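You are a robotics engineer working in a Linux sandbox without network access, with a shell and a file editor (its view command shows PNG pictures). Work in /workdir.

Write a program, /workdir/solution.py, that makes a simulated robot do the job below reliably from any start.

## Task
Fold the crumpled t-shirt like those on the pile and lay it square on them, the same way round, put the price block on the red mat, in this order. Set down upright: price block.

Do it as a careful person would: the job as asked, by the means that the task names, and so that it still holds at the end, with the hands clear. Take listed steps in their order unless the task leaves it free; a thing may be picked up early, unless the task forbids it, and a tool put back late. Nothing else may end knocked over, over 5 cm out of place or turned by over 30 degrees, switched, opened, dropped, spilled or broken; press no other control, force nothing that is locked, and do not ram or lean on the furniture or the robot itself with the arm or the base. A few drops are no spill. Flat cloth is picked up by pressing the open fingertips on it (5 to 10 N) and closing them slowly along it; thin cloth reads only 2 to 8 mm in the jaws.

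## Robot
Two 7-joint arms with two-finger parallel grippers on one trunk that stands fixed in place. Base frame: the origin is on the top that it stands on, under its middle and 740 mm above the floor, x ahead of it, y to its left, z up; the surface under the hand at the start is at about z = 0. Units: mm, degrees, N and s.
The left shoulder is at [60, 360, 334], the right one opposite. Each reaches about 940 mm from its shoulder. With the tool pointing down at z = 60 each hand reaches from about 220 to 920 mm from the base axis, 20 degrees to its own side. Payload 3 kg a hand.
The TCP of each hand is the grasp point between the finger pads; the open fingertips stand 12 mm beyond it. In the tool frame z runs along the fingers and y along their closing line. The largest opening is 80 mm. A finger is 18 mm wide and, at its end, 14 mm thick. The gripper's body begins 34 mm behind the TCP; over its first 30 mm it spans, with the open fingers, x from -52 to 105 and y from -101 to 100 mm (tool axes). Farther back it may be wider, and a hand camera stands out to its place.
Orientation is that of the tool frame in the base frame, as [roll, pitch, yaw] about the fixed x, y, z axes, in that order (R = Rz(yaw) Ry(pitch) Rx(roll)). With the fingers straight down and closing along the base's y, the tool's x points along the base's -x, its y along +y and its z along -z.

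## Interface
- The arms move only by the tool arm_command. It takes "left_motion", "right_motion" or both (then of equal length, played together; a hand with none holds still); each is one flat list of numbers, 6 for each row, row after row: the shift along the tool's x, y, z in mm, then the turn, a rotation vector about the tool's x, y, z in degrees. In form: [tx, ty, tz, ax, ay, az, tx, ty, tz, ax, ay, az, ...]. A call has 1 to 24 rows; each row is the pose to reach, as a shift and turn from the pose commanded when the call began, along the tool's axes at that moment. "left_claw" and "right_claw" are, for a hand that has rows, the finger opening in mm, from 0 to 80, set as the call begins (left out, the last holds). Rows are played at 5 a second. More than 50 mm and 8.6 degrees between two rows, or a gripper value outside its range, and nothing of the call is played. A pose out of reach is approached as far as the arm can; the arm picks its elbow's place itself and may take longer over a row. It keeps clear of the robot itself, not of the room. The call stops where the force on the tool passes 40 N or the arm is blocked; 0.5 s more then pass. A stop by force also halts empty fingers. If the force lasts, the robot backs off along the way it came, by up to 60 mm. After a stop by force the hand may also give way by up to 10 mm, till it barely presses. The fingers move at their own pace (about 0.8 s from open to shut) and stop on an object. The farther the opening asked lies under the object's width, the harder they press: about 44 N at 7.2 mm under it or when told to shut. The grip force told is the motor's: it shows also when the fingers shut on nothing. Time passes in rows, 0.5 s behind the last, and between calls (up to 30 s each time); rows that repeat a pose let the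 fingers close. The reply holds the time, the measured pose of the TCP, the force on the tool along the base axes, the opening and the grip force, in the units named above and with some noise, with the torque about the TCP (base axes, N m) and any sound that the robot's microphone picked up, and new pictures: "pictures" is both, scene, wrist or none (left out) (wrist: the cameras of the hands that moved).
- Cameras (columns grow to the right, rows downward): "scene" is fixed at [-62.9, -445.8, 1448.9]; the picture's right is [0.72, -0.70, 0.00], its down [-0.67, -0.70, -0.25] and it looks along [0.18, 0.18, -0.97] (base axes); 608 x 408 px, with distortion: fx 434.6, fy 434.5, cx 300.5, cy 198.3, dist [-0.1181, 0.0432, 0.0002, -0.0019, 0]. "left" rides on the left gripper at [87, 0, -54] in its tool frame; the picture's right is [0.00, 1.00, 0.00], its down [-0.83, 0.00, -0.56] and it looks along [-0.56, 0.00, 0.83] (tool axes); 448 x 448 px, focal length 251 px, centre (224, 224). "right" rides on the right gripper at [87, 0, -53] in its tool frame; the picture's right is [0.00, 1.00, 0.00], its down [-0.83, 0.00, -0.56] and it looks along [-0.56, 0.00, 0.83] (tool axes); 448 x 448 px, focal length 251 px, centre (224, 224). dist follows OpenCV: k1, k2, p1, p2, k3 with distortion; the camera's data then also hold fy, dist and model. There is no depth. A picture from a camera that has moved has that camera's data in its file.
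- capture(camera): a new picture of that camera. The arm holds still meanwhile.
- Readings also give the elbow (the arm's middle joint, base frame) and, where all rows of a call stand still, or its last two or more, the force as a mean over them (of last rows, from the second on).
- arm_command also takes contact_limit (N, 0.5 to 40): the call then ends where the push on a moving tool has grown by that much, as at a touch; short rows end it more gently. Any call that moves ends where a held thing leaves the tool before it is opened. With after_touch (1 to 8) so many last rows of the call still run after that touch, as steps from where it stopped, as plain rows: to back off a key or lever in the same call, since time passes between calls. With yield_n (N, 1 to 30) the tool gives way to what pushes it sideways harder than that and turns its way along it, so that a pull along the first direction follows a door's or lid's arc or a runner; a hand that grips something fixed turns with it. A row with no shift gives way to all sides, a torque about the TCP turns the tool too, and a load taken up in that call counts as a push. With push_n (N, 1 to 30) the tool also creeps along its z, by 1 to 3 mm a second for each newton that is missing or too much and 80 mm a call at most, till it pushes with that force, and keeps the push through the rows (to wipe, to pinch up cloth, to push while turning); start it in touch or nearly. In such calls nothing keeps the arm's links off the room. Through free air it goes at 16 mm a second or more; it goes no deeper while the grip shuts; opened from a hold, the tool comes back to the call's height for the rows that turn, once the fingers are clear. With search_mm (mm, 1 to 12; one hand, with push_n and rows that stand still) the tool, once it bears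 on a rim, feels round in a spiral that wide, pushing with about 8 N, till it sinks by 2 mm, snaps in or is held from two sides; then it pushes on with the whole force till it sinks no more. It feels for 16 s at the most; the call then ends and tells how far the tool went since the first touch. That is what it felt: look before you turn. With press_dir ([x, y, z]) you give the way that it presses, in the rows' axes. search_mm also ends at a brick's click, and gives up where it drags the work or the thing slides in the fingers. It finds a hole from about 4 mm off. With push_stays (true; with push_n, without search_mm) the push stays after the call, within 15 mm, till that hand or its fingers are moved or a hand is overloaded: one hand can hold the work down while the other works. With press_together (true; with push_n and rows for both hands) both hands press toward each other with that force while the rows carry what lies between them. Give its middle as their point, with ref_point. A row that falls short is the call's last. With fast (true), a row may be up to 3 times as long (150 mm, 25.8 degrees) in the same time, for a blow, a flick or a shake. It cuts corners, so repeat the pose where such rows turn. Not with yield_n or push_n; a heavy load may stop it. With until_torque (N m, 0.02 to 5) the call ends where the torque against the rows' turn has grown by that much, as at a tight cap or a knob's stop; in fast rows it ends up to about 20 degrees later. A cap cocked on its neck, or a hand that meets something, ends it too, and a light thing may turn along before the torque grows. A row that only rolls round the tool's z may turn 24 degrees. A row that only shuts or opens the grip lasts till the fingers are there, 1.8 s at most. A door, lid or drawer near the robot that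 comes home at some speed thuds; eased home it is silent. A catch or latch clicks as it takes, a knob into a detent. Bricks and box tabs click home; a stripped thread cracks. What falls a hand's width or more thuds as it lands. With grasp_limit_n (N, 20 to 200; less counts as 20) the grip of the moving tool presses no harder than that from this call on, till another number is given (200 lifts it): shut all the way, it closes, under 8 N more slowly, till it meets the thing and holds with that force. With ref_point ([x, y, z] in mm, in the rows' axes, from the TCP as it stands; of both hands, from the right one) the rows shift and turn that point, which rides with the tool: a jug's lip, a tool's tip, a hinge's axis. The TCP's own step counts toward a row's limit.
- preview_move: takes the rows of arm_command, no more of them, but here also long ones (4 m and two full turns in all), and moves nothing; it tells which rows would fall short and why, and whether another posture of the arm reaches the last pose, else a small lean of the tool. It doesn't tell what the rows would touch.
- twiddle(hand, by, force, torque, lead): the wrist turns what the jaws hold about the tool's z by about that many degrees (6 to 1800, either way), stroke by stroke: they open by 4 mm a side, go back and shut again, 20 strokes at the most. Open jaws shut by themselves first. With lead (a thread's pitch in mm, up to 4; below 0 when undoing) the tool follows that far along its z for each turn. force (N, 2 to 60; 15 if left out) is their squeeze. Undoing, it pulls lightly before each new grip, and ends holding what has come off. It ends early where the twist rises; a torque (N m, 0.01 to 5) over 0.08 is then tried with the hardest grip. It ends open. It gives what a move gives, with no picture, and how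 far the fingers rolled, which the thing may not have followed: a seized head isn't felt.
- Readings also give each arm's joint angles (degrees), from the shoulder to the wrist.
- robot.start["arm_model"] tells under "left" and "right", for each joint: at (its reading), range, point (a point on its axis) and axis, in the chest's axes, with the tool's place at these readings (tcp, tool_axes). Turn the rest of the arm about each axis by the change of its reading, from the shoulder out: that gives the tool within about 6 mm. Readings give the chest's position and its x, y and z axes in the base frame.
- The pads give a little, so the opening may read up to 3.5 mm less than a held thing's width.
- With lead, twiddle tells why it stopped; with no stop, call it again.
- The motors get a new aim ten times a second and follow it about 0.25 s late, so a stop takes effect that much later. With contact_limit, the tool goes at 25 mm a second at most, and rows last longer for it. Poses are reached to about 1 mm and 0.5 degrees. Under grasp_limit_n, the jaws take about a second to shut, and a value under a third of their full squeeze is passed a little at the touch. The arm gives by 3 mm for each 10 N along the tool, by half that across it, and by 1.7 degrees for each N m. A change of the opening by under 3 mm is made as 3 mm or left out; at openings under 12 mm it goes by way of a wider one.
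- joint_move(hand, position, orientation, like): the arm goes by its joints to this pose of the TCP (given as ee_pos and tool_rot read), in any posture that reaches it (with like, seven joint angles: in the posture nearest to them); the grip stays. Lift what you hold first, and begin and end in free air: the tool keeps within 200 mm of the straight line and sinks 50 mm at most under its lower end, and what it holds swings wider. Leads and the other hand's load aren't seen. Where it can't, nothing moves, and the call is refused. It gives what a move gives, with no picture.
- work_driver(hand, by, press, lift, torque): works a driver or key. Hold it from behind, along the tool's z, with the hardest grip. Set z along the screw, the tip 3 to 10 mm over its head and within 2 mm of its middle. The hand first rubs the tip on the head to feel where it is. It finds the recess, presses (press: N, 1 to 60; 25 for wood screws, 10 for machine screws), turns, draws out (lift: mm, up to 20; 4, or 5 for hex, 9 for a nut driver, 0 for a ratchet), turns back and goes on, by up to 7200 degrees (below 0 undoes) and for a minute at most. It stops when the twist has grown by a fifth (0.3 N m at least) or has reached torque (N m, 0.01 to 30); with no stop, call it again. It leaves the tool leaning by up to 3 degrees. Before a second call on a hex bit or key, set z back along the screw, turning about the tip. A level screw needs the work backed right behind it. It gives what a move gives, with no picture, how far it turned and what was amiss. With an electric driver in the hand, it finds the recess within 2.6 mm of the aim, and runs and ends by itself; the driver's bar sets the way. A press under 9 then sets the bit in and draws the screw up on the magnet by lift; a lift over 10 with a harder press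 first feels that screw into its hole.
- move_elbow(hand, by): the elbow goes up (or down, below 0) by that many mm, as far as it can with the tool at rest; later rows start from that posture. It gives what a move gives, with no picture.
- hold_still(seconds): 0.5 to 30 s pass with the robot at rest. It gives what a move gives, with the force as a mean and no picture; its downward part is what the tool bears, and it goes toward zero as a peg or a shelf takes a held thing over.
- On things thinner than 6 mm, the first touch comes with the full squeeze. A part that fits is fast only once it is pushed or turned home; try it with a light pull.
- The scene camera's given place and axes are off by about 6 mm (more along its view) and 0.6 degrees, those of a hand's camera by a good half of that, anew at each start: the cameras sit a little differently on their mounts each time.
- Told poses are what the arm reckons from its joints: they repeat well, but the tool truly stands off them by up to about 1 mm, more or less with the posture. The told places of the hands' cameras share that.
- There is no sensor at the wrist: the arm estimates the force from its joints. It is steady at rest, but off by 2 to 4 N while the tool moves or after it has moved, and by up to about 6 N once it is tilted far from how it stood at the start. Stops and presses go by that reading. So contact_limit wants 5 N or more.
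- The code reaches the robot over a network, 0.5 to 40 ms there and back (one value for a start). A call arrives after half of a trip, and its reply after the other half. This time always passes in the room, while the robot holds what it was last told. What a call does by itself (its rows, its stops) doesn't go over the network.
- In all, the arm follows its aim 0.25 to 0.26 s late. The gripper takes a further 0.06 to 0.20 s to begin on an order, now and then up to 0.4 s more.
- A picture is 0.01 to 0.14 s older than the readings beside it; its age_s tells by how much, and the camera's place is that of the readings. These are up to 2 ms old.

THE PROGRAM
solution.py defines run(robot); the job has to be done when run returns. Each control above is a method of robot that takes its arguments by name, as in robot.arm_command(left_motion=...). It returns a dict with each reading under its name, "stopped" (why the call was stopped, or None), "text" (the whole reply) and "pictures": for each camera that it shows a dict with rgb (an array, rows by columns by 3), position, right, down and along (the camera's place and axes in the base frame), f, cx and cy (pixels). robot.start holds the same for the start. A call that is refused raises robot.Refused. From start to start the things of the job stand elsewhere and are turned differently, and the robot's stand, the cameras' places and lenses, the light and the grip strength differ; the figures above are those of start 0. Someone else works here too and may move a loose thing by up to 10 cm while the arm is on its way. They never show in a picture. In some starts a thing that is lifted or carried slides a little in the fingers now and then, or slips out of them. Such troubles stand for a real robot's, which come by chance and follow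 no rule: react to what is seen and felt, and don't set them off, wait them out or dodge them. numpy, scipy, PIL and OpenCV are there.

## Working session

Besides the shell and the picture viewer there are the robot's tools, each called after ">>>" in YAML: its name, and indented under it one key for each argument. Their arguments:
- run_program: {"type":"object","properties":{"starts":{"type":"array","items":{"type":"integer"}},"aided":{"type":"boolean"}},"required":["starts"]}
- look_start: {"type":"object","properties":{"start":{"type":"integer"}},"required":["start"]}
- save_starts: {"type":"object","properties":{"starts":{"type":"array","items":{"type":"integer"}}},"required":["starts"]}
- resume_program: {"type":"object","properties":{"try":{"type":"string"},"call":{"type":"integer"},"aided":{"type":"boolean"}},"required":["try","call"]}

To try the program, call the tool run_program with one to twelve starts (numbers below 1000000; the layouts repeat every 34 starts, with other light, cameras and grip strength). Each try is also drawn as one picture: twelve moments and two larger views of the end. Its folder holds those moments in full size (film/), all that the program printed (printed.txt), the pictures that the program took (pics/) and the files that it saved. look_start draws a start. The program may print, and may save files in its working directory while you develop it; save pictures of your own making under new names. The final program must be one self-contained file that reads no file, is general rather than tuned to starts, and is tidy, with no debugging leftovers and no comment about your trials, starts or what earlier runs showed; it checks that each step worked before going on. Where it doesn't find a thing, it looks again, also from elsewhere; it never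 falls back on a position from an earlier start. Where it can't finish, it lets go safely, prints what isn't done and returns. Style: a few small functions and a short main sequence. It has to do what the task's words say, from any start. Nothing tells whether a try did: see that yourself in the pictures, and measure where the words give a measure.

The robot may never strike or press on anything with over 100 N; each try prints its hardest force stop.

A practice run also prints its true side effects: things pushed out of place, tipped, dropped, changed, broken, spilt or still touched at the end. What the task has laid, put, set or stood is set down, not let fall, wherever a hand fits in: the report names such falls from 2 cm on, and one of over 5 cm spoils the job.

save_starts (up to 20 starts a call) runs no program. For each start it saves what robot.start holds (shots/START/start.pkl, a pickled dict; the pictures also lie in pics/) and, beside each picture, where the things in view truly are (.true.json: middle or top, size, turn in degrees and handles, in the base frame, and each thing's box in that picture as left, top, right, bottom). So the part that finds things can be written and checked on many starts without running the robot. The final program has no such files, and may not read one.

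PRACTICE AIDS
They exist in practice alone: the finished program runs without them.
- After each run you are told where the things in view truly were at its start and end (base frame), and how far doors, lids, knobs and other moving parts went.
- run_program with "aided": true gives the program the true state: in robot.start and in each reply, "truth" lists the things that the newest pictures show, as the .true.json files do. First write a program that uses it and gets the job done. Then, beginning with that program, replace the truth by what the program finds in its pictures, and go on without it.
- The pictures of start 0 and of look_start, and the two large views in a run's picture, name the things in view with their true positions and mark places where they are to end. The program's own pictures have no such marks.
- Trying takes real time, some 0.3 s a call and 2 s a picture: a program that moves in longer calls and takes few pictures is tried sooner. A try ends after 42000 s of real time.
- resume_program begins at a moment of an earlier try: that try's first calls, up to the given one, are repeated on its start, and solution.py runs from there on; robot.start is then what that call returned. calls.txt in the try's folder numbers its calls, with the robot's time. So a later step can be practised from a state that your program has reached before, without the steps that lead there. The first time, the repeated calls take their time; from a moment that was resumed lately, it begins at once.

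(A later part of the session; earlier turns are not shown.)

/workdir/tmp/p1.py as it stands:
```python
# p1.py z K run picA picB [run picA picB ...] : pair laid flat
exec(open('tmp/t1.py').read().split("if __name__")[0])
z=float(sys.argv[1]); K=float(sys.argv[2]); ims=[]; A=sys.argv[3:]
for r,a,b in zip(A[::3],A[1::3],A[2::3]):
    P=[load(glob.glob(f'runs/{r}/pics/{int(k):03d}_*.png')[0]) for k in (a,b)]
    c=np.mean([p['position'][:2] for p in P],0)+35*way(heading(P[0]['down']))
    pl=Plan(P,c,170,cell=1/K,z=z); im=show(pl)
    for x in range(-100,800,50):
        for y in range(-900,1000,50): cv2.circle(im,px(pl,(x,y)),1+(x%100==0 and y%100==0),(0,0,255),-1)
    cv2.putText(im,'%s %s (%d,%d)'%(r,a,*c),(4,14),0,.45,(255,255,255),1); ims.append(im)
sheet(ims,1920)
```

>>> run_program:
  starts: [0,3,13,14,18,19,22,2,32,33,5,24]
  aided: true

```text
start 0: the program ran to its end; ended at 261 s after 191 calls; force stops 0; side effects: none; picture: runs/029_start0/film.png
truly, at the start (base frame, mm): yellow t-shirt middle [201.0, -65.0, 28.0], its own corners (two of the hem, then the upper outer ends) [[136.0, -63.0, 2.0], [184.0, -141.0, 2.0], [220.0, -160.0, 1.0], [139.0, 4.0, 1.0]], the middle of its top edge [303.0, -62.0, 2.0], 20% lying open; price block middle [71.0, -716.0, 17.0], turned -60.0 degrees; red mat top [25.0, -575.0, 3.0], turned -90.0 degrees
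truly, at the end (base frame, mm): yellow t-shirt middle [289.0, -499.0, 55.0], its own corners (two of the hem, then the upper outer ends) [[373.0, -435.0, 51.0], [373.0, -514.0, 50.0], [301.0, -533.0, 51.0], [261.0, -435.0, 51.0]], the middle of its top edge [392.0, -481.0, 43.0], 26% lying open; price block middle [23.0, -575.0, 20.0], turned -90.0 degrees; red mat top [25.0, -575.0, 3.0], turned -90.0 degrees
Done.

start 3: the program ran to its end; ended at 326 s after 232 calls; force stops 5, the hardest at 70 N; side effects: none; picture: runs/029_start3/film.png
truly, at the start (base frame, mm): yellow t-shirt middle [166.0, -113.0, 28.0], its own corners (two of the hem, then the upper outer ends) [[109.0, -80.0, 2.0], [114.0, -171.0, 2.0], [137.0, -206.0, 1.0], [145.0, -22.0, 1.0]], the middle of its top edge [256.0, -159.0, 2.0], 20% lying open; price block middle [132.0, -719.0, 17.0], turned -151.0 degrees; red mat top [25.0, -575.0, 3.0], turned -90.0 degrees
truly, at the end (base frame, mm): yellow t-shirt middle [385.0, 3.0, 24.0], its own corners (two of the hem, then the upper outer ends) [[346.0, 45.0, 2.0], [332.0, -49.0, 1.0], [345.0, -86.0, 1.0], [372.0, 95.0, 1.0]], the middle of its top edge [465.0, -61.0, 2.0], 20% lying open; price block middle [132.0, -719.0, 17.0], turned -151.0 degrees; red mat top [25.0, -575.0, 3.0], turned -90.0 degrees
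Stopped, because the step "open out" does not come out right. Not done: fold the shirt; lay it square on the pile; put the price block on the red mat.

start 13: the program ran to its end; ended at 370 s after 273 calls; force stops 2, the hardest at 68 N; side effects: none; picture: runs/029_start13/film.png
truly, at the start (base frame, mm): yellow t-shirt middle [249.0, -111.0, 28.0], its own corners (two of the hem, then the upper outer ends) [[190.0, -83.0, 2.0], [204.0, -174.0, 2.0], [229.0, -206.0, 1.0], [219.0, -23.0, 1.0]], the middle of its top edge [344.0, -148.0, 2.0], 20% lying open; price block middle [45.0, -767.0, 17.0], turned 48.0 degrees; red mat top [25.0, -575.0, 3.0], turned -90.0 degrees
truly, at the end (base frame, mm): yellow t-shirt middle [341.0, -554.0, 55.0], its own corners (two of the hem, then the upper outer ends) [[407.0, -496.0, 51.0], [424.0, -572.0, 53.0], [382.0, -635.0, 53.0], [313.0, -480.0, 66.0]], the middle of its top edge [446.0, -527.0, 43.0], 27% lying open; price block middle [25.0, -576.0, 20.0], turned 90.0 degrees; red mat top [25.0, -575.0, 3.0], turned -90.0 degrees
Done.

start 14: the program ran to its end; ended at 330 s after 239 calls; force stops 2, the hardest at 60 N; side effects: none; picture: runs/029_start14/film.png
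truly, at the start (base frame, mm): yellow t-shirt middle [204.0, -81.0, 28.0], its own corners (two of the hem, then the upper outer ends) [[138.0, -74.0, 2.0], [182.0, -155.0, 2.0], [217.0, -176.0, 1.0], [146.0, -7.0, 1.0]], the middle of its top edge [305.0, -83.0, 2.0], 20% lying open; price block middle [116.0, -693.0, 17.0], turned 145.0 degrees; red mat top [25.0, -575.0, 3.0], turned -90.0 degrees; folded yellow t-shirt middle [352.0, -546.0, 31.0], turned -106.0 degrees
truly, at the end (base frame, mm): yellow t-shirt middle [344.0, -549.0, 55.0], its own corners (two of the hem, then the upper outer ends) [[441.0, -548.0, 51.0], [418.0, -609.0, 51.0], [308.0, -620.0, 54.0], [301.0, -460.0, 53.0]], the middle of its top edge [451.0, -587.0, 43.0], 27% lying open; price block middle [24.0, -576.0, 20.0], turned 90.0 degrees; red mat top [25.0, -575.0, 3.0], turned -90.0 degrees
Done.

start 18: the program ran to its end; ended at 292 s after 230 calls; force stops 3, the hardest at 65 N; side effects: none; picture: runs/029_start18/film.png
truly, at the start (base frame, mm): yellow t-shirt middle [228.0, -106.0, 28.0], its own corners (two of the hem, then the upper outer ends) [[177.0, -65.0, 2.0], [169.0, -156.0, 2.0], [185.0, -193.0, 1.0], [220.0, -13.0, 1.0]], the middle of its top edge [311.0, -165.0, 2.0], 21% lying open; price block middle [-10.0, -831.0, 17.0], turned -147.0 degrees; red mat top [25.0, -575.0, 3.0], turned -90.0 degrees; folded yellow t-shirt middle [199.0, -587.0, 31.0], turned -122.0 degrees; folded yellow t-shirt middle [207.0, -584.0, 10.0], turned -124.0 degrees
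truly, at the end (base frame, mm): yellow t-shirt middle [393.0, -5.0, 23.0], its own corners (two of the hem, then the upper outer ends) [[349.0, 43.0, 2.0], [336.0, -53.0, 1.0], [345.0, -94.0, 1.0], [395.0, 95.0, 1.0]], the middle of its top edge [460.0, -88.0, 3.0], 21% lying open; price block middle [-10.0, -831.0, 17.0], turned -147.0 degrees; red mat top [25.0, -575.0, 3.0], turned -90.0 degrees
Stopped, because the step "open out" does not come out right. Not done: fold the shirt; lay it square on the pile; put the price block on the red mat.

start 19: the program ran to its end; ended at 304 s after 212 calls; force stops 1, the hardest at 54 N; side effects: none; picture: runs/029_start19/film.png
truly, at the start (base frame, mm): yellow t-shirt middle [235.0, -67.0, 28.0], its own corners (two of the hem, then the upper outer ends) [[173.0, -47.0, 2.0], [198.0, -135.0, 2.0], [227.0, -164.0, 1.0], [195.0, 17.0, 1.0]], the middle of its top edge [334.0, -92.0, 2.0], 21% lying open; price block middle [144.0, -635.0, 17.0], turned 40.0 degrees; red mat top [25.0, -575.0, 3.0], turned -90.0 degrees; folded yellow t-shirt middle [349.0, -563.0, 31.0], turned -109.0 degrees; folded yellow t-shirt middle [358.0, -561.0, 10.0], turned -112.0 degrees
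truly, at the end (base frame, mm): yellow t-shirt middle [341.0, -566.0, 55.0], its own corners (two of the hem, then the upper outer ends) [[429.0, -568.0, 53.0], [398.0, -631.0, 50.0], [337.0, -573.0, 46.0], [357.0, -504.0, 56.0]], the middle of its top edge [445.0, -613.0, 43.0], 28% lying open; price block middle [25.0, -575.0, 20.0], turned 90.0 degrees; red mat top [25.0, -575.0, 3.0], turned -90.0 degrees
Done.

start 22: the program ran to its end; ended at 307 s after 229 calls; force stops 1, the hardest at 59 N; side effects: none; picture: runs/029_start22/film.png
truly, at the start (base frame, mm): yellow t-shirt middle [247.0, -140.0, 28.0], its own corners (two of the hem, then the upper outer ends) [[182.0, -143.0, 2.0], [236.0, -217.0, 2.0], [273.0, -233.0, 1.0], [180.0, -75.0, 1.0]], the middle of its top edge [349.0, -129.0, 2.0], 21% lying open; price block middle [24.0, -717.0, 17.0], turned -107.0 degrees; red mat top [25.0, -575.0, 3.0], turned -90.0 degrees
truly, at the end (base frame, mm): yellow t-shirt middle [262.0, -475.0, 55.0], its own corners (two of the hem, then the upper outer ends) [[362.0, -471.0, 53.0], [318.0, -535.0, 50.0], [267.0, -529.0, 51.0], [257.0, -408.0, 52.0]], the middle of its top edge [361.0, -522.0, 43.0], 26% lying open; price block middle [24.0, -576.0, 20.0], turned -91.0 degrees; red mat top [25.0, -575.0, 3.0], turned -90.0 degrees
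Done.

start 2: the program ran to its end; ended at 199 s after 140 calls; force stops 4, the hardest at 67 N; side effects: none; picture: runs/029_start2/film.png
truly, at the start (base frame, mm): yellow t-shirt middle [143.0, 95.0, 28.0], its own corners (two of the hem, then the upper outer ends) [[208.0, 103.0, 2.0], [148.0, 172.0, 2.0], [109.0, 186.0, 1.0], [215.0, 36.0, 1.0]], the middle of its top edge [43.0, 75.0, 2.0], 21% lying open; price block middle [382.0, 768.0, 17.0], turned 27.0 degrees; red mat top [375.0, 575.0, 3.0], turned 90.0 degrees; folded yellow t-shirt middle [61.0, 572.0, 31.0], turned 77.0 degrees; folded yellow t-shirt middle [51.0, 573.0, 10.0], turned 74.0 degrees
truly, at the end (base frame, mm): yellow t-shirt middle [221.0, 261.0, 26.0], its own corners (two of the hem, then the upper outer ends) [[217.0, 145.0, 9.0], [295.0, 343.0, 6.0], [195.0, 271.0, 51.0], [144.0, 244.0, 18.0]], the middle of its top edge [259.0, 299.0, 54.0], 17% lying open; price block middle [382.0, 768.0, 17.0], turned 27.0 degrees; red mat top [375.0, 575.0, 3.0], turned 90.0 degrees
Stopped, because the step "open out" does not come out right. Not done: fold the shirt; lay it square on the pile; put the price block on the red mat.

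start 32: the program ran to its end; ended at 232 s after 225 calls; force stops 0; side effects: none; picture: runs/029_start32/film.png
truly, at the start (base frame, mm): yellow t-shirt middle [263.0, 155.0, 28.0], its own corners (two of the hem, then the upper outer ends) [[328.0, 156.0, 2.0], [276.0, 231.0, 2.0], [239.0, 249.0, 1.0], [328.0, 89.0, 1.0]], the middle of its top edge [161.0, 146.0, 2.0], 20% lying open; price block middle [401.0, 729.0, 17.0], turned 59.0 degrees; red mat top [375.0, 575.0, 3.0], turned 90.0 degrees; folded yellow t-shirt middle [186.0, 603.0, 31.0], turned 112.0 degrees
truly, at the end (base frame, mm): yellow t-shirt middle [261.0, 8.0, 23.0], its own corners (two of the hem, then the upper outer ends) [[310.0, -38.0, 2.0], [325.0, 59.0, 2.0], [311.0, 99.0, 1.0], [256.0, -88.0, 1.0]], the middle of its top edge [194.0, 93.0, 4.0], 21% lying open
Stopped, because the step "open out" does not come out right. Not done: fold the shirt; lay it square on the pile; put the price block on the red mat.

start 33: the program ran to its end; ended at 171 s after 139 calls; force stops 0; side effects: pressed on back wall south with the arm or base; picture: runs/029_start33/film.png
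truly, at the start (base frame, mm): yellow t-shirt middle [303.0, 66.0, 28.0], its own corners (two of the hem, then the upper outer ends) [[358.0, 30.0, 2.0], [357.0, 122.0, 2.0], [336.0, 157.0, 1.0], [320.0, -26.0, 1.0]], the middle of its top edge [214.0, 116.0, 2.0], 20% lying open; price block middle [331.0, 747.0, 17.0], turned 28.0 degrees; red mat top [425.0, 525.0, 3.0], turned 90.0 degrees; folded yellow t-shirt middle [204.0, 548.0, 31.0], turned 111.0 degrees; folded yellow t-shirt middle [196.0, 540.0, 10.0], turned 109.0 degrees
truly, at the end (base frame, mm): yellow t-shirt middle [264.0, 9.0, 24.0], its own corners (two of the hem, then the upper outer ends) [[309.0, -38.0, 2.0], [322.0, 59.0, 1.0], [316.0, 95.0, 1.0], [260.0, -89.0, 1.0]], the middle of its top edge [196.0, 91.0, 4.0], 20% lying open
Stopped, because there is no free way for the arms. Not done: fold the shirt; lay it square on the pile; put the price block on the red mat.

start 5: the program ran to its end; ended at 231 s after 247 calls; force stops 2, the hardest at 58 N; side effects: none; picture: runs/029_start5/film.png
truly, at the start (base frame, mm): yellow t-shirt middle [196.0, 23.0, 28.0], its own corners (two of the hem, then the upper outer ends) [[261.0, 25.0, 2.0], [208.0, 99.0, 2.0], [171.0, 116.0, 1.0], [262.0, -42.0, 1.0]], the middle of its top edge [94.0, 13.0, 2.0], 20% lying open; price block middle [390.0, 743.0, 17.0], turned -70.0 degrees; red mat top [375.0, 575.0, 3.0], turned 90.0 degrees; folded yellow t-shirt middle [158.0, 601.0, 31.0], turned 113.0 degrees; folded yellow t-shirt middle [150.0, 594.0, 10.0], turned 110.0 degrees
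truly, at the end (base frame, mm): yellow t-shirt middle [279.0, 4.0, 5.0], its own corners (two of the hem, then the upper outer ends) [[55.0, -164.0, 7.0], [56.0, 152.0, 11.0], [341.0, 200.0, 1.0], [369.0, -207.0, 1.0]], the middle of its top edge [476.0, 13.0, 1.0], 96% lying open; red mat top [375.0, 575.0, 3.0], turned 90.0 degrees
Stopped, because the step "fold side" does not come out right. Not done: fold the shirt; lay it square on the pile; put the price block on the red mat.

start 24: the program ran to its end; ended at 328 s after 238 calls; force stops 1, the hardest at 73 N; side effects: none; picture: runs/029_start24/film.png
truly, at the start (base frame, mm): yellow t-shirt middle [170.0, 127.0, 28.0], its own corners (two of the hem, then the upper outer ends) [[235.0, 119.0, 2.0], [195.0, 201.0, 2.0], [160.0, 223.0, 1.0], [226.0, 52.0, 1.0]], the middle of its top edge [69.0, 133.0, 2.0], 21% lying open; price block middle [386.0, 724.0, 17.0], turned 60.0 degrees; red mat top [375.0, 575.0, 3.0], turned 90.0 degrees; folded yellow t-shirt middle [148.0, 555.0, 31.0], turned 88.0 degrees; folded yellow t-shirt middle [138.0, 554.0, 10.0], turned 86.0 degrees
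truly, at the end (base frame, mm): yellow t-shirt middle [356.0, -17.0, 10.0], its own corners (two of the hem, then the upper outer ends) [[226.0, -191.0, 2.0], [211.0, 117.0, 3.0], [362.0, 219.0, 1.0], [363.0, -237.0, 1.0]], the middle of its top edge [342.0, 5.0, 6.0], 54% lying open; price block middle [386.0, 724.0, 17.0], turned 60.0 degrees; red mat top [375.0, 575.0, 3.0], turned 90.0 degrees
Stopped, because the step "lay flat" does not come out right. Not done: fold the shirt; lay it square on the pile; put the price block on the red mat.
```

```bash
cd /workdir; for s in 0 13 14 19 22; do echo "== $s"; grep -v -E '^[0-9]+ (arm|mov|shot|preview|joi)' runs/029_start$s/log.txt | cut -c1-170 | grep -v -E 'front|find|hover'; done
```

```text
== 0
folded [ 298. -498.] 2.9 224x184 top 36
site 679.0 [201. -64.] [595.   0.] 180.0 [[70.0, -720.0]] {'left': [0.2, -4.4, -3.0], 'right': [2.3, -0.3, 7.0]}
lobes [198. -66.] [([309.0, -67.0], 1520, 30.0), ([102.0, -9.0], 744, 13.5), ([226.0, -169.0], 708, 19.5), ([167.0, -157.0], 300, 52.5)]
lobes [395.  -4.] [([478.0, -83.0], 2080, 27.0), ([361.0, 107.0], 1332, 13.5), ([359.0, -107.0], 728, 19.5), ([310.0, -38.0], 324, 22.5)]
hem [447.  24.] 182.5 319 0.98
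flat [591.   1.] 180.0 322 0.992 434.0
  grip 42 136 85
  grip 338 168 85
  grip 42 -101 -49
  grip 296 -162 -49
strip [599.   4.] 181.5 189 0.955 443.0 432 38 66
strip [599.   4.] 181.5 189 0.955 443.0 425 38 -74
folded [ 297. -497.] 2.4 223x185 top 36
folded [497.  -1.] 3.0 206x181 top 30
tow -90 (-10, [], 43, 41) -30
folded [ 299. -503.] 11.0 222x199 top 68
block way 16 (2, 30, 180, 0, 326, 55)
on mat [-0.  2.]
== 13
folded [ 331. -551.] 29.2 222x185 top 36
site 675.0 [ 249. -113.] [595.   0.] 180.0 [[45.0, -769.0]] {'left': [0.4, -0.4, 6.1], 'right': [1.5, 1.4, -0.7]}
lobes [ 247. -109.] [([348.0, -158.0], 1328, 30.0), ([184.0, -19.0], 628, 18.0), ([234.0, -214.0], 696, 22.5), ([156.0, -109.0], 352, 31.5)]
lobes [393.  -8.] [([468.0, -92.0], 2864, 25.5), ([363.0, 101.0], 936, 13.5), ([349.0, -107.0], 632, 18.0)]
FAILED open_out there is no free way for the arms
hem [465.  11.] 192.5 237 0.846
NOT DONE open_out
lobes [392.  -8.] [([467.0, -93.0], 2836, 24.0), ([364.0, 102.0], 944, 12.0), ([349.0, -106.0], 704, 16.5)]
hem [435.  16.] 182.5 318 0.974
flat [593.  -2.] 179.5 322 0.984 435.0
  grip 42 135 85
  grip 350 168 85
  grip 42 -101 -50
  grip 296 -149 -50
strip [595.  -8.] 179.5 182 0.973 438.0 427 38 66
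strip [595.  -8.] 179.5 182 0.973 438.0 416 38 -78
folded [ 332. -551.] 29.2 224x185 top 34
folded [504.  -6.] 1.3 213x180 top 27
tow -90 (-30, [], 62, 53) -52
folded [ 340. -555.] 25.4 227x200 top 68
block way 17 (2, 30, 180, 0, 327, 71)
on mat [-2. -0.]
== 14
folded [ 350. -545.] -16.7 223x185 top 34
site 683.0 [207. -81.] [595.   0.] 180.0 [[119.0, -697.0]] {'left': [-2.0, 0.7, -7.8], 'right': [-2.5, -1.0, -0.1]}
lobes [201. -82.] [([312.0, -91.0], 1548, 25.5), ([109.0, -18.0], 720, 12.0), ([222.0, -186.0], 676, 19.5)]
lobes [393.  -4.] [([476.0, -86.0], 1888, 19.5), ([358.0, 106.0], 1132, 10.5), ([356.0, -104.0], 700, 18.0)]
hem [450.  20.] 183.0 315 0.975
flat [591.  -4.] 179.0 324 0.989 435.0
  grip 42 136 85
  grip 332 177 85
     ['left hand out of reach, approached as far as the arm can: row 4 (row 4: the arm would meet the other arm; short by 32.0 mm and 0.0 degrees)']
  grip 42 -103 -48
  grip 296 -147 -48
strip [593.  -7.] 178.5 183 0.97 437.0 425 38 73
strip [593.  -7.] 178.5 183 0.97 437.0 417 38 -66
folded [ 349. -545.] -16.1 223x184 top 34
folded [504.  -3.] 3.8 205x180 top 33
tow -90 (0, [], 107, 30) 0
folded [ 353. -550.] -14.0 223x195 top 64
block way 18 (2, 30, 180, 0, 327, 33)
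on mat [-1.  1.]
== 19
folded [ 347. -563.] -19.0 225x184 top 34
site 677.0 [234. -66.] [595.   0.] 180.0 [[141.0, -638.0]] {'left': [-2.8, -0.2, -1.8], 'right': [-0.6, -3.7, -0.7]}
lobes [235. -67.] [([342.0, -103.0], 1128, 22.5), ([159.0, 15.0], 752, 15.0), ([234.0, -173.0], 656, 22.5)]
lobes [390.  -6.] [([467.0, -86.0], 2664, 27.0), ([356.0, 103.0], 1160, 15.0), ([348.0, -102.0], 564, 19.5)]
hem [450.  27.] 182.5 320 0.984
flat [588.  -4.] 179.5 324 0.991 431.0
  grip 42 137 85
  grip 302 184 85
  grip 42 -101 -49
  grip 314 -151 -49
strip [596.  -3.] 179.0 187 0.956 440.0 431 38 72
strip [596.  -3.] 179.0 187 0.956 440.0 421 38 -66
folded [ 347. -563.] -18.9 226x185 top 33
folded [512.  -4.] -1.1 218x180 top 30
tow -90 (0, [], 44, 31) 3
folded [ 350. -568.] -20.0 222x194 top 66
block way 17 (2, 30, 180, 0, 327, 46)
on mat [ 0. -2.]
== 22
folded [ 275. -487.] -33.4 221x182 top 39
site 679.0 [ 249. -144.] [595.   0.] 180.0 [[16.0, -718.0]] {'left': [0.8, 1.7, -1.3], 'right': [3.6, 1.1, 4.1]}
lobes [ 244. -142.] [([356.0, -135.0], 1344, 21.0), ([146.0, -90.0], 680, 15.0), ([279.0, -243.0], 620, 21.0)]
lobes [396.  -7.] [([469.0, -88.0], 2936, 30.0), ([366.0, 102.0], 1016, 19.5), ([352.0, -106.0], 740, 25.5), ([305.0, -40.0], 388, 45.0)]
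hem [440.  39.] 186.5 319 0.965
flat [587.  -2.] 180.5 320 0.984 428.0
  grip 42 137 84
  grip 338 160 84
  grip 42 -91 -47
  grip 278 -162 -47
strip [597.  -5.] 180.0 178 0.95 438.0 427 38 69
strip [597.  -5.] 180.0 178 0.95 438.0 425 38 -61
folded [ 276. -487.] -33.7 224x184 top 36
folded [509.  -4.] 0.0 216x176 top 28
tow -90 (0, [], 58, 31) 11
folded [ 269. -485.] -30.1 227x194 top 66
block way 15 (2, 30, 180, 0, 327, 50)
on mat [-52.  -1.]
FAILED move_block the block does not stand on the mat
block way 14 (2, 30, 180, 0, 328, 51)
on mat [0. 1.]
```

```bash
cd /workdir && for s in 0 3 13 14 18 19 22 2 5 24; do echo "== $s"; grep -E '^[0-9]+ arm.*(force|Force|blocked)' runs/029_start$s/log.txt | cut -c1-230; done
```

```text
== 0
48 arm 6 contact_limit t=63.2 real=957 stopped in row 4 (right hand): the force on the tool changed by as muc l(470 259 330) F2 o3.0 j-9,141,-4 r(470 -259 329) F0 o2.6 j5,141,2
183 arm 5 contact_limit t=249.5 real=2201 stopped in row 5 (right hand): the force on the tool changed by as muc l(330 640 480) F1 o79.7 j-28,133,-33 r(24 -573 28) F3 o30.1 j-125,163,-42
== 3
42 arm 5  t=56.0 real=614 stopped in row 2 (left hand): the arm was blocked (hand on the other a l(421 35 244) F0 o59.8 j-73,148,-10 r(420 -33 244) F0 o60.0 j14,142,19
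59 arm 22  t=81.1 real=679 stopped in row 19 (left hand): the arm was blocked (arm near the other l(420 39 250) F1 o59.8 j-72,146,-14 r(421 -35 248) F-1 o60.0 j64,140,31
76 arm 22  t=107.1 real=749 stopped in row 19 (left hand): the force on the tool passed its limit  l(421 48 252) F-1 o59.8 j-70,147,-15 r(417 -22 236) F0 o60.0 j67,140,30
108 arm 24  t=148.1 real=856 stopped in row 24 (left hand): the arm was blocked (hand on the other  l(420 42 247) F3 o59.8 j-66,147,-3 r(418 -32 248) F-1 o60.0 j10,141,16
125 arm 22  t=174.8 real=930 stopped in row 19 (left hand): the force on the tool passed its limit  l(420 50 249) F0 o59.8 j-71,147,-15 r(416 -21 237) F0 o60.0 j68,140,31
142 arm 22  t=201.1 real=1000 stopped in row 19 (left hand): the arm was blocked (hand on the other  l(421 41 246) F0 o59.8 j-73,146,-14 r(419 -34 246) F1 o60.0 j65,140,32
174 arm 24  t=242.2 real=1099 stopped in row 24 (left hand): the force on the tool passed its limit  l(419 40 242) F0 o59.8 j-68,147,-3 r(422 -33 240) F2 o60.0 j7,141,15
191 arm 22  t=270.3 real=1170 stopped in row 19 (left hand): the force on the tool passed its limit  l(420 40 249) F1 o59.8 j-72,146,-14 r(419 -33 247) F-1 o60.0 j65,140,32
208 arm 22  t=294.8 real=1228 stopped in row 19 (left hand): the force on the tool passed its limit  l(420 40 249) F0 o59.8 j-72,146,-15 r(421 -34 246) F0 o60.0 j65,140,31
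== 13
42 arm 5  t=55.4 real=570 stopped in row 2 (left hand): the force on the tool passed its limit a l(422 30 240) F-1 o60.1 j-75,147,-8 r(422 -38 241) F0 o60.1 j4,143,18
59 arm 22  t=81.9 real=648 stopped in row 19 (left hand): the arm was blocked (arm near the other l(421 32 251) F1 o60.1 j-74,145,-16 r(424 -41 245) F-2 o60.1 j65,140,32
114 arm 6 contact_limit t=143.8 real=1023 stopped in row 4 (right hand): the force on the tool changed by as muc l(470 262 329) F0 o2.7 j-4,141,-1 r(470 -262 329) F0 o3.1 j8,141,3
164 arm 16  t=213.2 real=1502 stopped in row 10 (right hand): the force on the tool passed its limit l(475 148 323) F-1 o35.9 j-70,129,-51 r(396 18 318) F1 o35.9 j-6,129,2
265 arm 5 contact_limit t=357.0 real=2282 stopped in row 5 (right hand): the force on the tool changed by as muc l(329 640 480) F0 o80.0 j-35,131,-40 r(25 -575 28) F-2 o30.0 j-48,165,23
== 14
48 arm 6 contact_limit t=65.2 real=863 stopped in row 4 (left hand): the force on the tool changed by as much l(470 258 330) F-2 o3.0 j15,141,6 r(470 -258 330) F-1 o3.0 j13,141,5
114 arm 16  t=161.0 real=1462 stopped in row 10 (right hand): the force on the tool passed its limit l(474 149 318) F-1 o36.2 j-71,131,-45 r(397 21 317) F-1 o35.9 j12,129,5
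140 arm 12  t=201.8 real=1627 stopped in row 7 (right hand): the force on the tool passed its limit  l(488 82 300) F-1 o79.9 j10,127,-1 r(343 -60 299) F0 o79.4 j23,144,7
231 arm 5 contact_limit t=319.1 real=2296 stopped in row 5 (right hand): the force on the tool changed by as muc l(330 640 480) F-2 o79.9 j-23,133,-29 r(24 -574 28) F0 o30.0 j-26,166,5
== 18
42 arm 5  t=55.0 real=626 stopped in row 2 (right hand): the force on the tool passed its limit  l(423 33 248) F0 o60.1 j-74,146,-13 r(423 -36 247) F0 o60.1 j21,142,20
75 arm 22  t=91.1 real=719 stopped in row 19 (left hand): the arm was blocked (hand on the other  l(421 36 245) F2 o60.1 j-75,146,-17 r(419 -38 243) F-3 o60.1 j65,140,32
107 arm 24  t=130.3 real=830 stopped in row 24 (left hand): the arm was blocked (hand on the other  l(420 34 243) F-2 o60.1 j-70,147,-6 r(421 -39 245) F2 o60.1 j11,142,16
140 arm 22  t=167.8 real=930 stopped in row 19 (left hand): the force on the tool passed its limit  l(422 34 241) F-2 o60.1 j-76,146,-15 r(420 -39 241) F1 o60.1 j65,141,34
172 arm 24  t=208.2 real=1034 stopped in row 24 (left hand): the arm was blocked (hand on the other  l(422 36 245) F0 o60.1 j-70,146,-6 r(420 -38 246) F3 o60.1 j15,141,17
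189 arm 22  t=233.6 real=1107 stopped in row 19 (left hand): the arm was blocked (arm near the other l(421 34 251) F2 o60.1 j-73,146,-17 r(422 -38 246) F-3 o60.1 j66,140,33
206 arm 22  t=258.5 real=1174 stopped in row 19 (left hand): the force on the tool passed its limit  l(419 26 244) F1 o60.1 j-77,146,-16 r(419 -46 243) F-1 o60.1 j64,141,34
== 19
48 arm 6 contact_limit t=64.9 real=939 stopped in row 4 (left hand): the force on the tool changed by as much l(469 264 329) F-1 o3.3 j-19,141,-8 r(470 -264 330) F-1 o4.2 j3,141,1
96 arm 15  t=129.2 real=1512 stopped in row 9 (left hand): the force on the tool passed its limit a l(478 52 337) F-1 o80.1 j98,118,-19 r(343 -60 338) F0 o80.1 j-14,141,-13
204 arm 5 contact_limit t=291.2 real=2404 stopped in row 5 (right hand): the force on the tool changed by as muc l(330 640 480) F-2 o80.1 j-28,132,-33 r(25 -574 28) F4 o30.0 j-41,165,16
== 22
46 arm 3  t=57.2 real=706 stopped in row 1 (right hand): the force on the tool passed its limit  l(366 105 16) F2 o2.3 j7,152,-26 r(351 -110 13) F1 o2.7 j11,152,-42
49 arm 6 contact_limit t=63.5 real=825 stopped in row 4 (left hand): the force on the tool changed by as much l(470 259 330) F1 o2.3 j8,141,3 r(470 -260 328) F0 o2.7 j20,141,8
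183 arm 5 contact_limit t=252.2 real=2185 stopped in row 2 (right hand): the force on the tool changed by as muc l(330 640 480) F-1 o80.0 j-38,131,-45 r(24 -574 43) F0 o29.2 j-118,164,-34
== 2
41 arm 24  t=56.2 real=617 stopped in row 24 (left hand): the force on the tool passed its limit  l(404 37 251) F0 o60.1 j-55,153,-1 r(412 -30 249) F-1 o59.8 j-16,142,16
58 arm 22  t=84.3 real=691 stopped in row 18 (left hand): the force on the tool passed its limit  l(401 36 256) F1 o60.1 j-65,153,-21 r(410 -32 256) F0 o59.8 j63,140,36
75 arm 22  t=111.8 real=765 stopped in row 18 (left hand): the force on the tool passed its limit  l(402 44 262) F0 o60.1 j-63,152,-22 r(411 -22 248) F0 o59.8 j64,139,36
114 arm 6 contact_limit t=166.2 real=1153 stopped in row 4 (left hand): the force on the tool changed by as much l(183 264 330) F0 o2.5 j8,166,3 r(183 -263 331) F-1 o0.0 j0,166,-1
116 arm 4 contact_limit t=172.9 real=1287 stopped in row 4 (left hand): the force on the tool changed by as much l(184 263 43) F5 o2.5 j25,169,-6 r(183 -263 331) F-2 o0.0 j0,166,-1
117 arm 1  t=174.6 real=1333 stopped in row 1 (left hand): the force on the tool passed its limit a l(184 263 52) F2 o50.8 j26,170,-4 r(183 -263 331) F-2 o79.6 j0,166,-1
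== 5
46 arm 3  t=55.2 real=694 stopped in row 1 (left hand): the force on the tool passed its limit a l(305 108 15) F1 o20.1 j162,155,61 r(289 -102 16) F2 o17.3 j1,160,-26
49 arm 6 contact_limit t=62.5 real=847 stopped in row 4 (right hand): the force on the tool changed by as muc l(184 257 331) F-1 o3.1 j147,164,-22 r(182 -256 331) F0 o2.8 j8,165,4
68 arm 4  t=83.3 real=1057 stopped in row 4 (right hand): the force on the tool passed its limit  l(237 112 15) F2 o2.8 j154,162,50 r(254 -172 16) F5 o2.2 j3,163,-46
== 24
46 arm 3  t=59.5 real=673 stopped in row 1 (left hand): the force on the tool passed its limit a l(310 108 12) F1 o7.7 j0,159,-22 r(292 -107 15) F4 o14.8 j0,161,-15
49 arm 6 contact_limit t=66.9 real=829 stopped in row 5 (right hand): the force on the tool changed by as muc l(183 269 330) F1 o2.9 j7,166,3 r(183 -268 330) F0 o3.1 j3,166,0
63 arm 24  t=83.3 real=960 stopped in row 21 (left hand): the arm was blocked (arm near the other l(408 74 315) F1 o39.6 j-2,131,-2 r(397 -94 313) F0 o39.8 j0,141,-4
123 arm 24  t=167.1 real=1166 stopped in row 20 (left hand): the arm was blocked (arm near the other l(410 80 318) F3 o39.6 j6,132,0 r(401 -100 316) F0 o39.8 j0,141,-4
181 arm 15  t=252.2 real=1362 stopped in row 6 (left hand): the arm was blocked (hand on the other a l(275 47 359) F0 o39.6 j-42,137,-12 r(261 -65 359) F2 o39.8 j18,147,4
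198 arm 24  t=281.1 real=1418 stopped in row 17 (left hand): the arm was blocked (arm near the other l(406 79 318) F0 o39.6 j-67,130,-32 r(398 -99 316) F1 o39.8 j54,140,26
```

View /workdir/runs/029_start0/film.png

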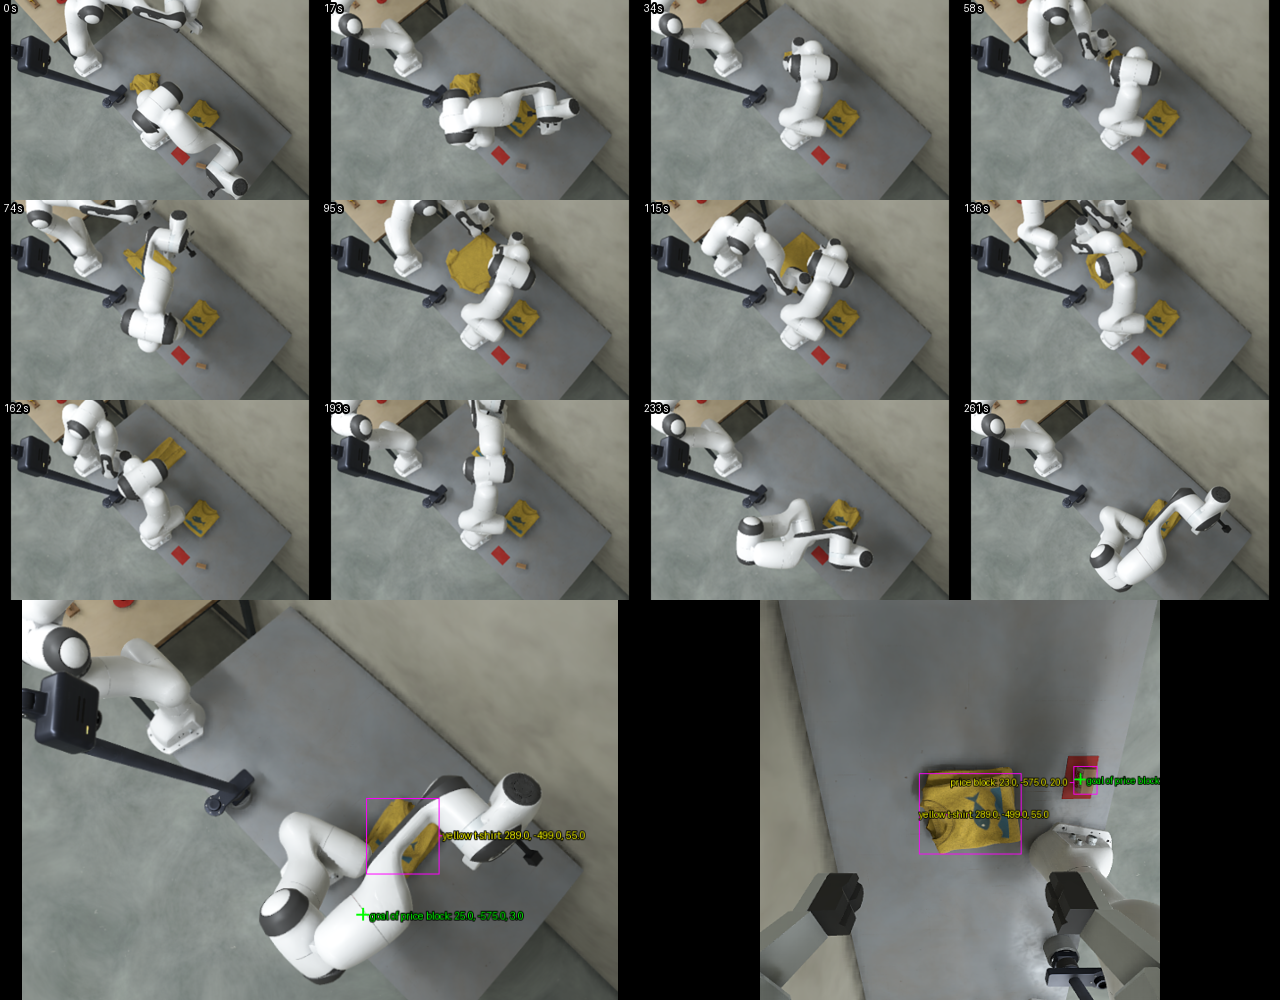

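```bash
cd /workdir && ls runs/029_start0 runs/029_start0/film; for s in 0 13 14 19 22; do grep -n -B3 -E '^folded' runs/029_start$s/log.txt | grep shot | awk '{print $1}' | tr '\n' ' '; ls runs/029_start$s/pics/*.png | tail -14 | xargs -n1 basename | tr '\n' ' '; echo; done
```

```text
runs/029_start0:
calls.txt
film
film.png
log.txt
pics
printed.txt
solution.py

runs/029_start0/film:
00_0s.png
01_17s.png
02_34s.png
03_58s.png
04_74s.png
05_95s.png
06_115s.png
07_136s.png
08_162s.png
09_193s.png
10_233s.png
11_261s.png
11-13 13-16 119-132 121-135 124-138 126-141 139-155 141-158 158_right.png 161_right.png 164_right.png 167_right.png 183_right.png 187_right.png 190_left.png 191_right.png 196_left.png 197_right.png 202_right.png 205_right.png 209_right.png 219_right.png 
11-13 13-16 182-214 184-217 187-220 189-223 202-237 204-240 247_right.png 250_right.png 253_right.png 256_right.png 272_right.png 275_right.png 278_left.png 279_right.png 285_left.png 286_right.png 290_right.png 293_right.png 297_right.png 307_right.png 
11-13 13-16 153-180 155-183 158-186 160-189 173-203 175-206 210_right.png 213_right.png 216_right.png 219_right.png 235_right.png 238_right.png 241_left.png 242_right.png 247_left.png 248_right.png 253_right.png 256_right.png 260_right.png 270_right.png 
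11-13 13-16 135-153 137-156 140-159 142-162 155-176 157-179 182_right.png 185_right.png 189_right.png 192_right.png 207_right.png 210_right.png 214_left.png 215_right.png 220_left.png 221_right.png 225_right.png 229_right.png 233_right.png 243_right.png 
11-13 13-16 120-133 122-136 125-139 127-142 139-155 141-158 202_right.png 205_right.png 210_right.png 220_right.png 223_right.png 228_left.png 229_right.png 235_left.png 236_right.png 240_right.png 243_right.png 246_right.png 251_right.png 261_right.png 
```

```bash
cd /workdir && python3 tmp/p1.py 58 1.1 029_start0 183 187 029_start13 272 275 029_start14 235 238 029_start19 207 210 029_start22 183 187 2>&1 | tail -3; ls runs/029_start22/pics/*.png | tail -20 | xargs -n1 basename | tr '\n' ' '
```

```text
    P=[load(glob.glob(f'runs/{r}/pics/{int(k):03d}_*.png')[0]) for k in (a,b)]
            ~~~~~~~~~~~~~~~~~~~~~~~~~~~~~~~~~~~~~~~~~~~~~~^^^
IndexError: list index out of range
184_right.png 187_right.png 190_left.png 191_right.png 197_left.png 198_right.png 202_right.png 205_right.png 210_right.png 220_right.png 223_right.png 228_left.png 229_right.png 235_left.png 236_right.png 240_right.png 243_right.png 246_right.png 251_right.png 261_right.png 
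```

```bash
cd /workdir && python3 tmp/p1.py 58 1.1 029_start0 183 187 029_start13 272 275 029_start14 235 238 029_start19 207 210 029_start22 184 187  029_start0 164 167 029_start13 253 256 029_start14 216 219 029_start19 189 192 2>&1 | tail -3
```

```text
(no output)
```

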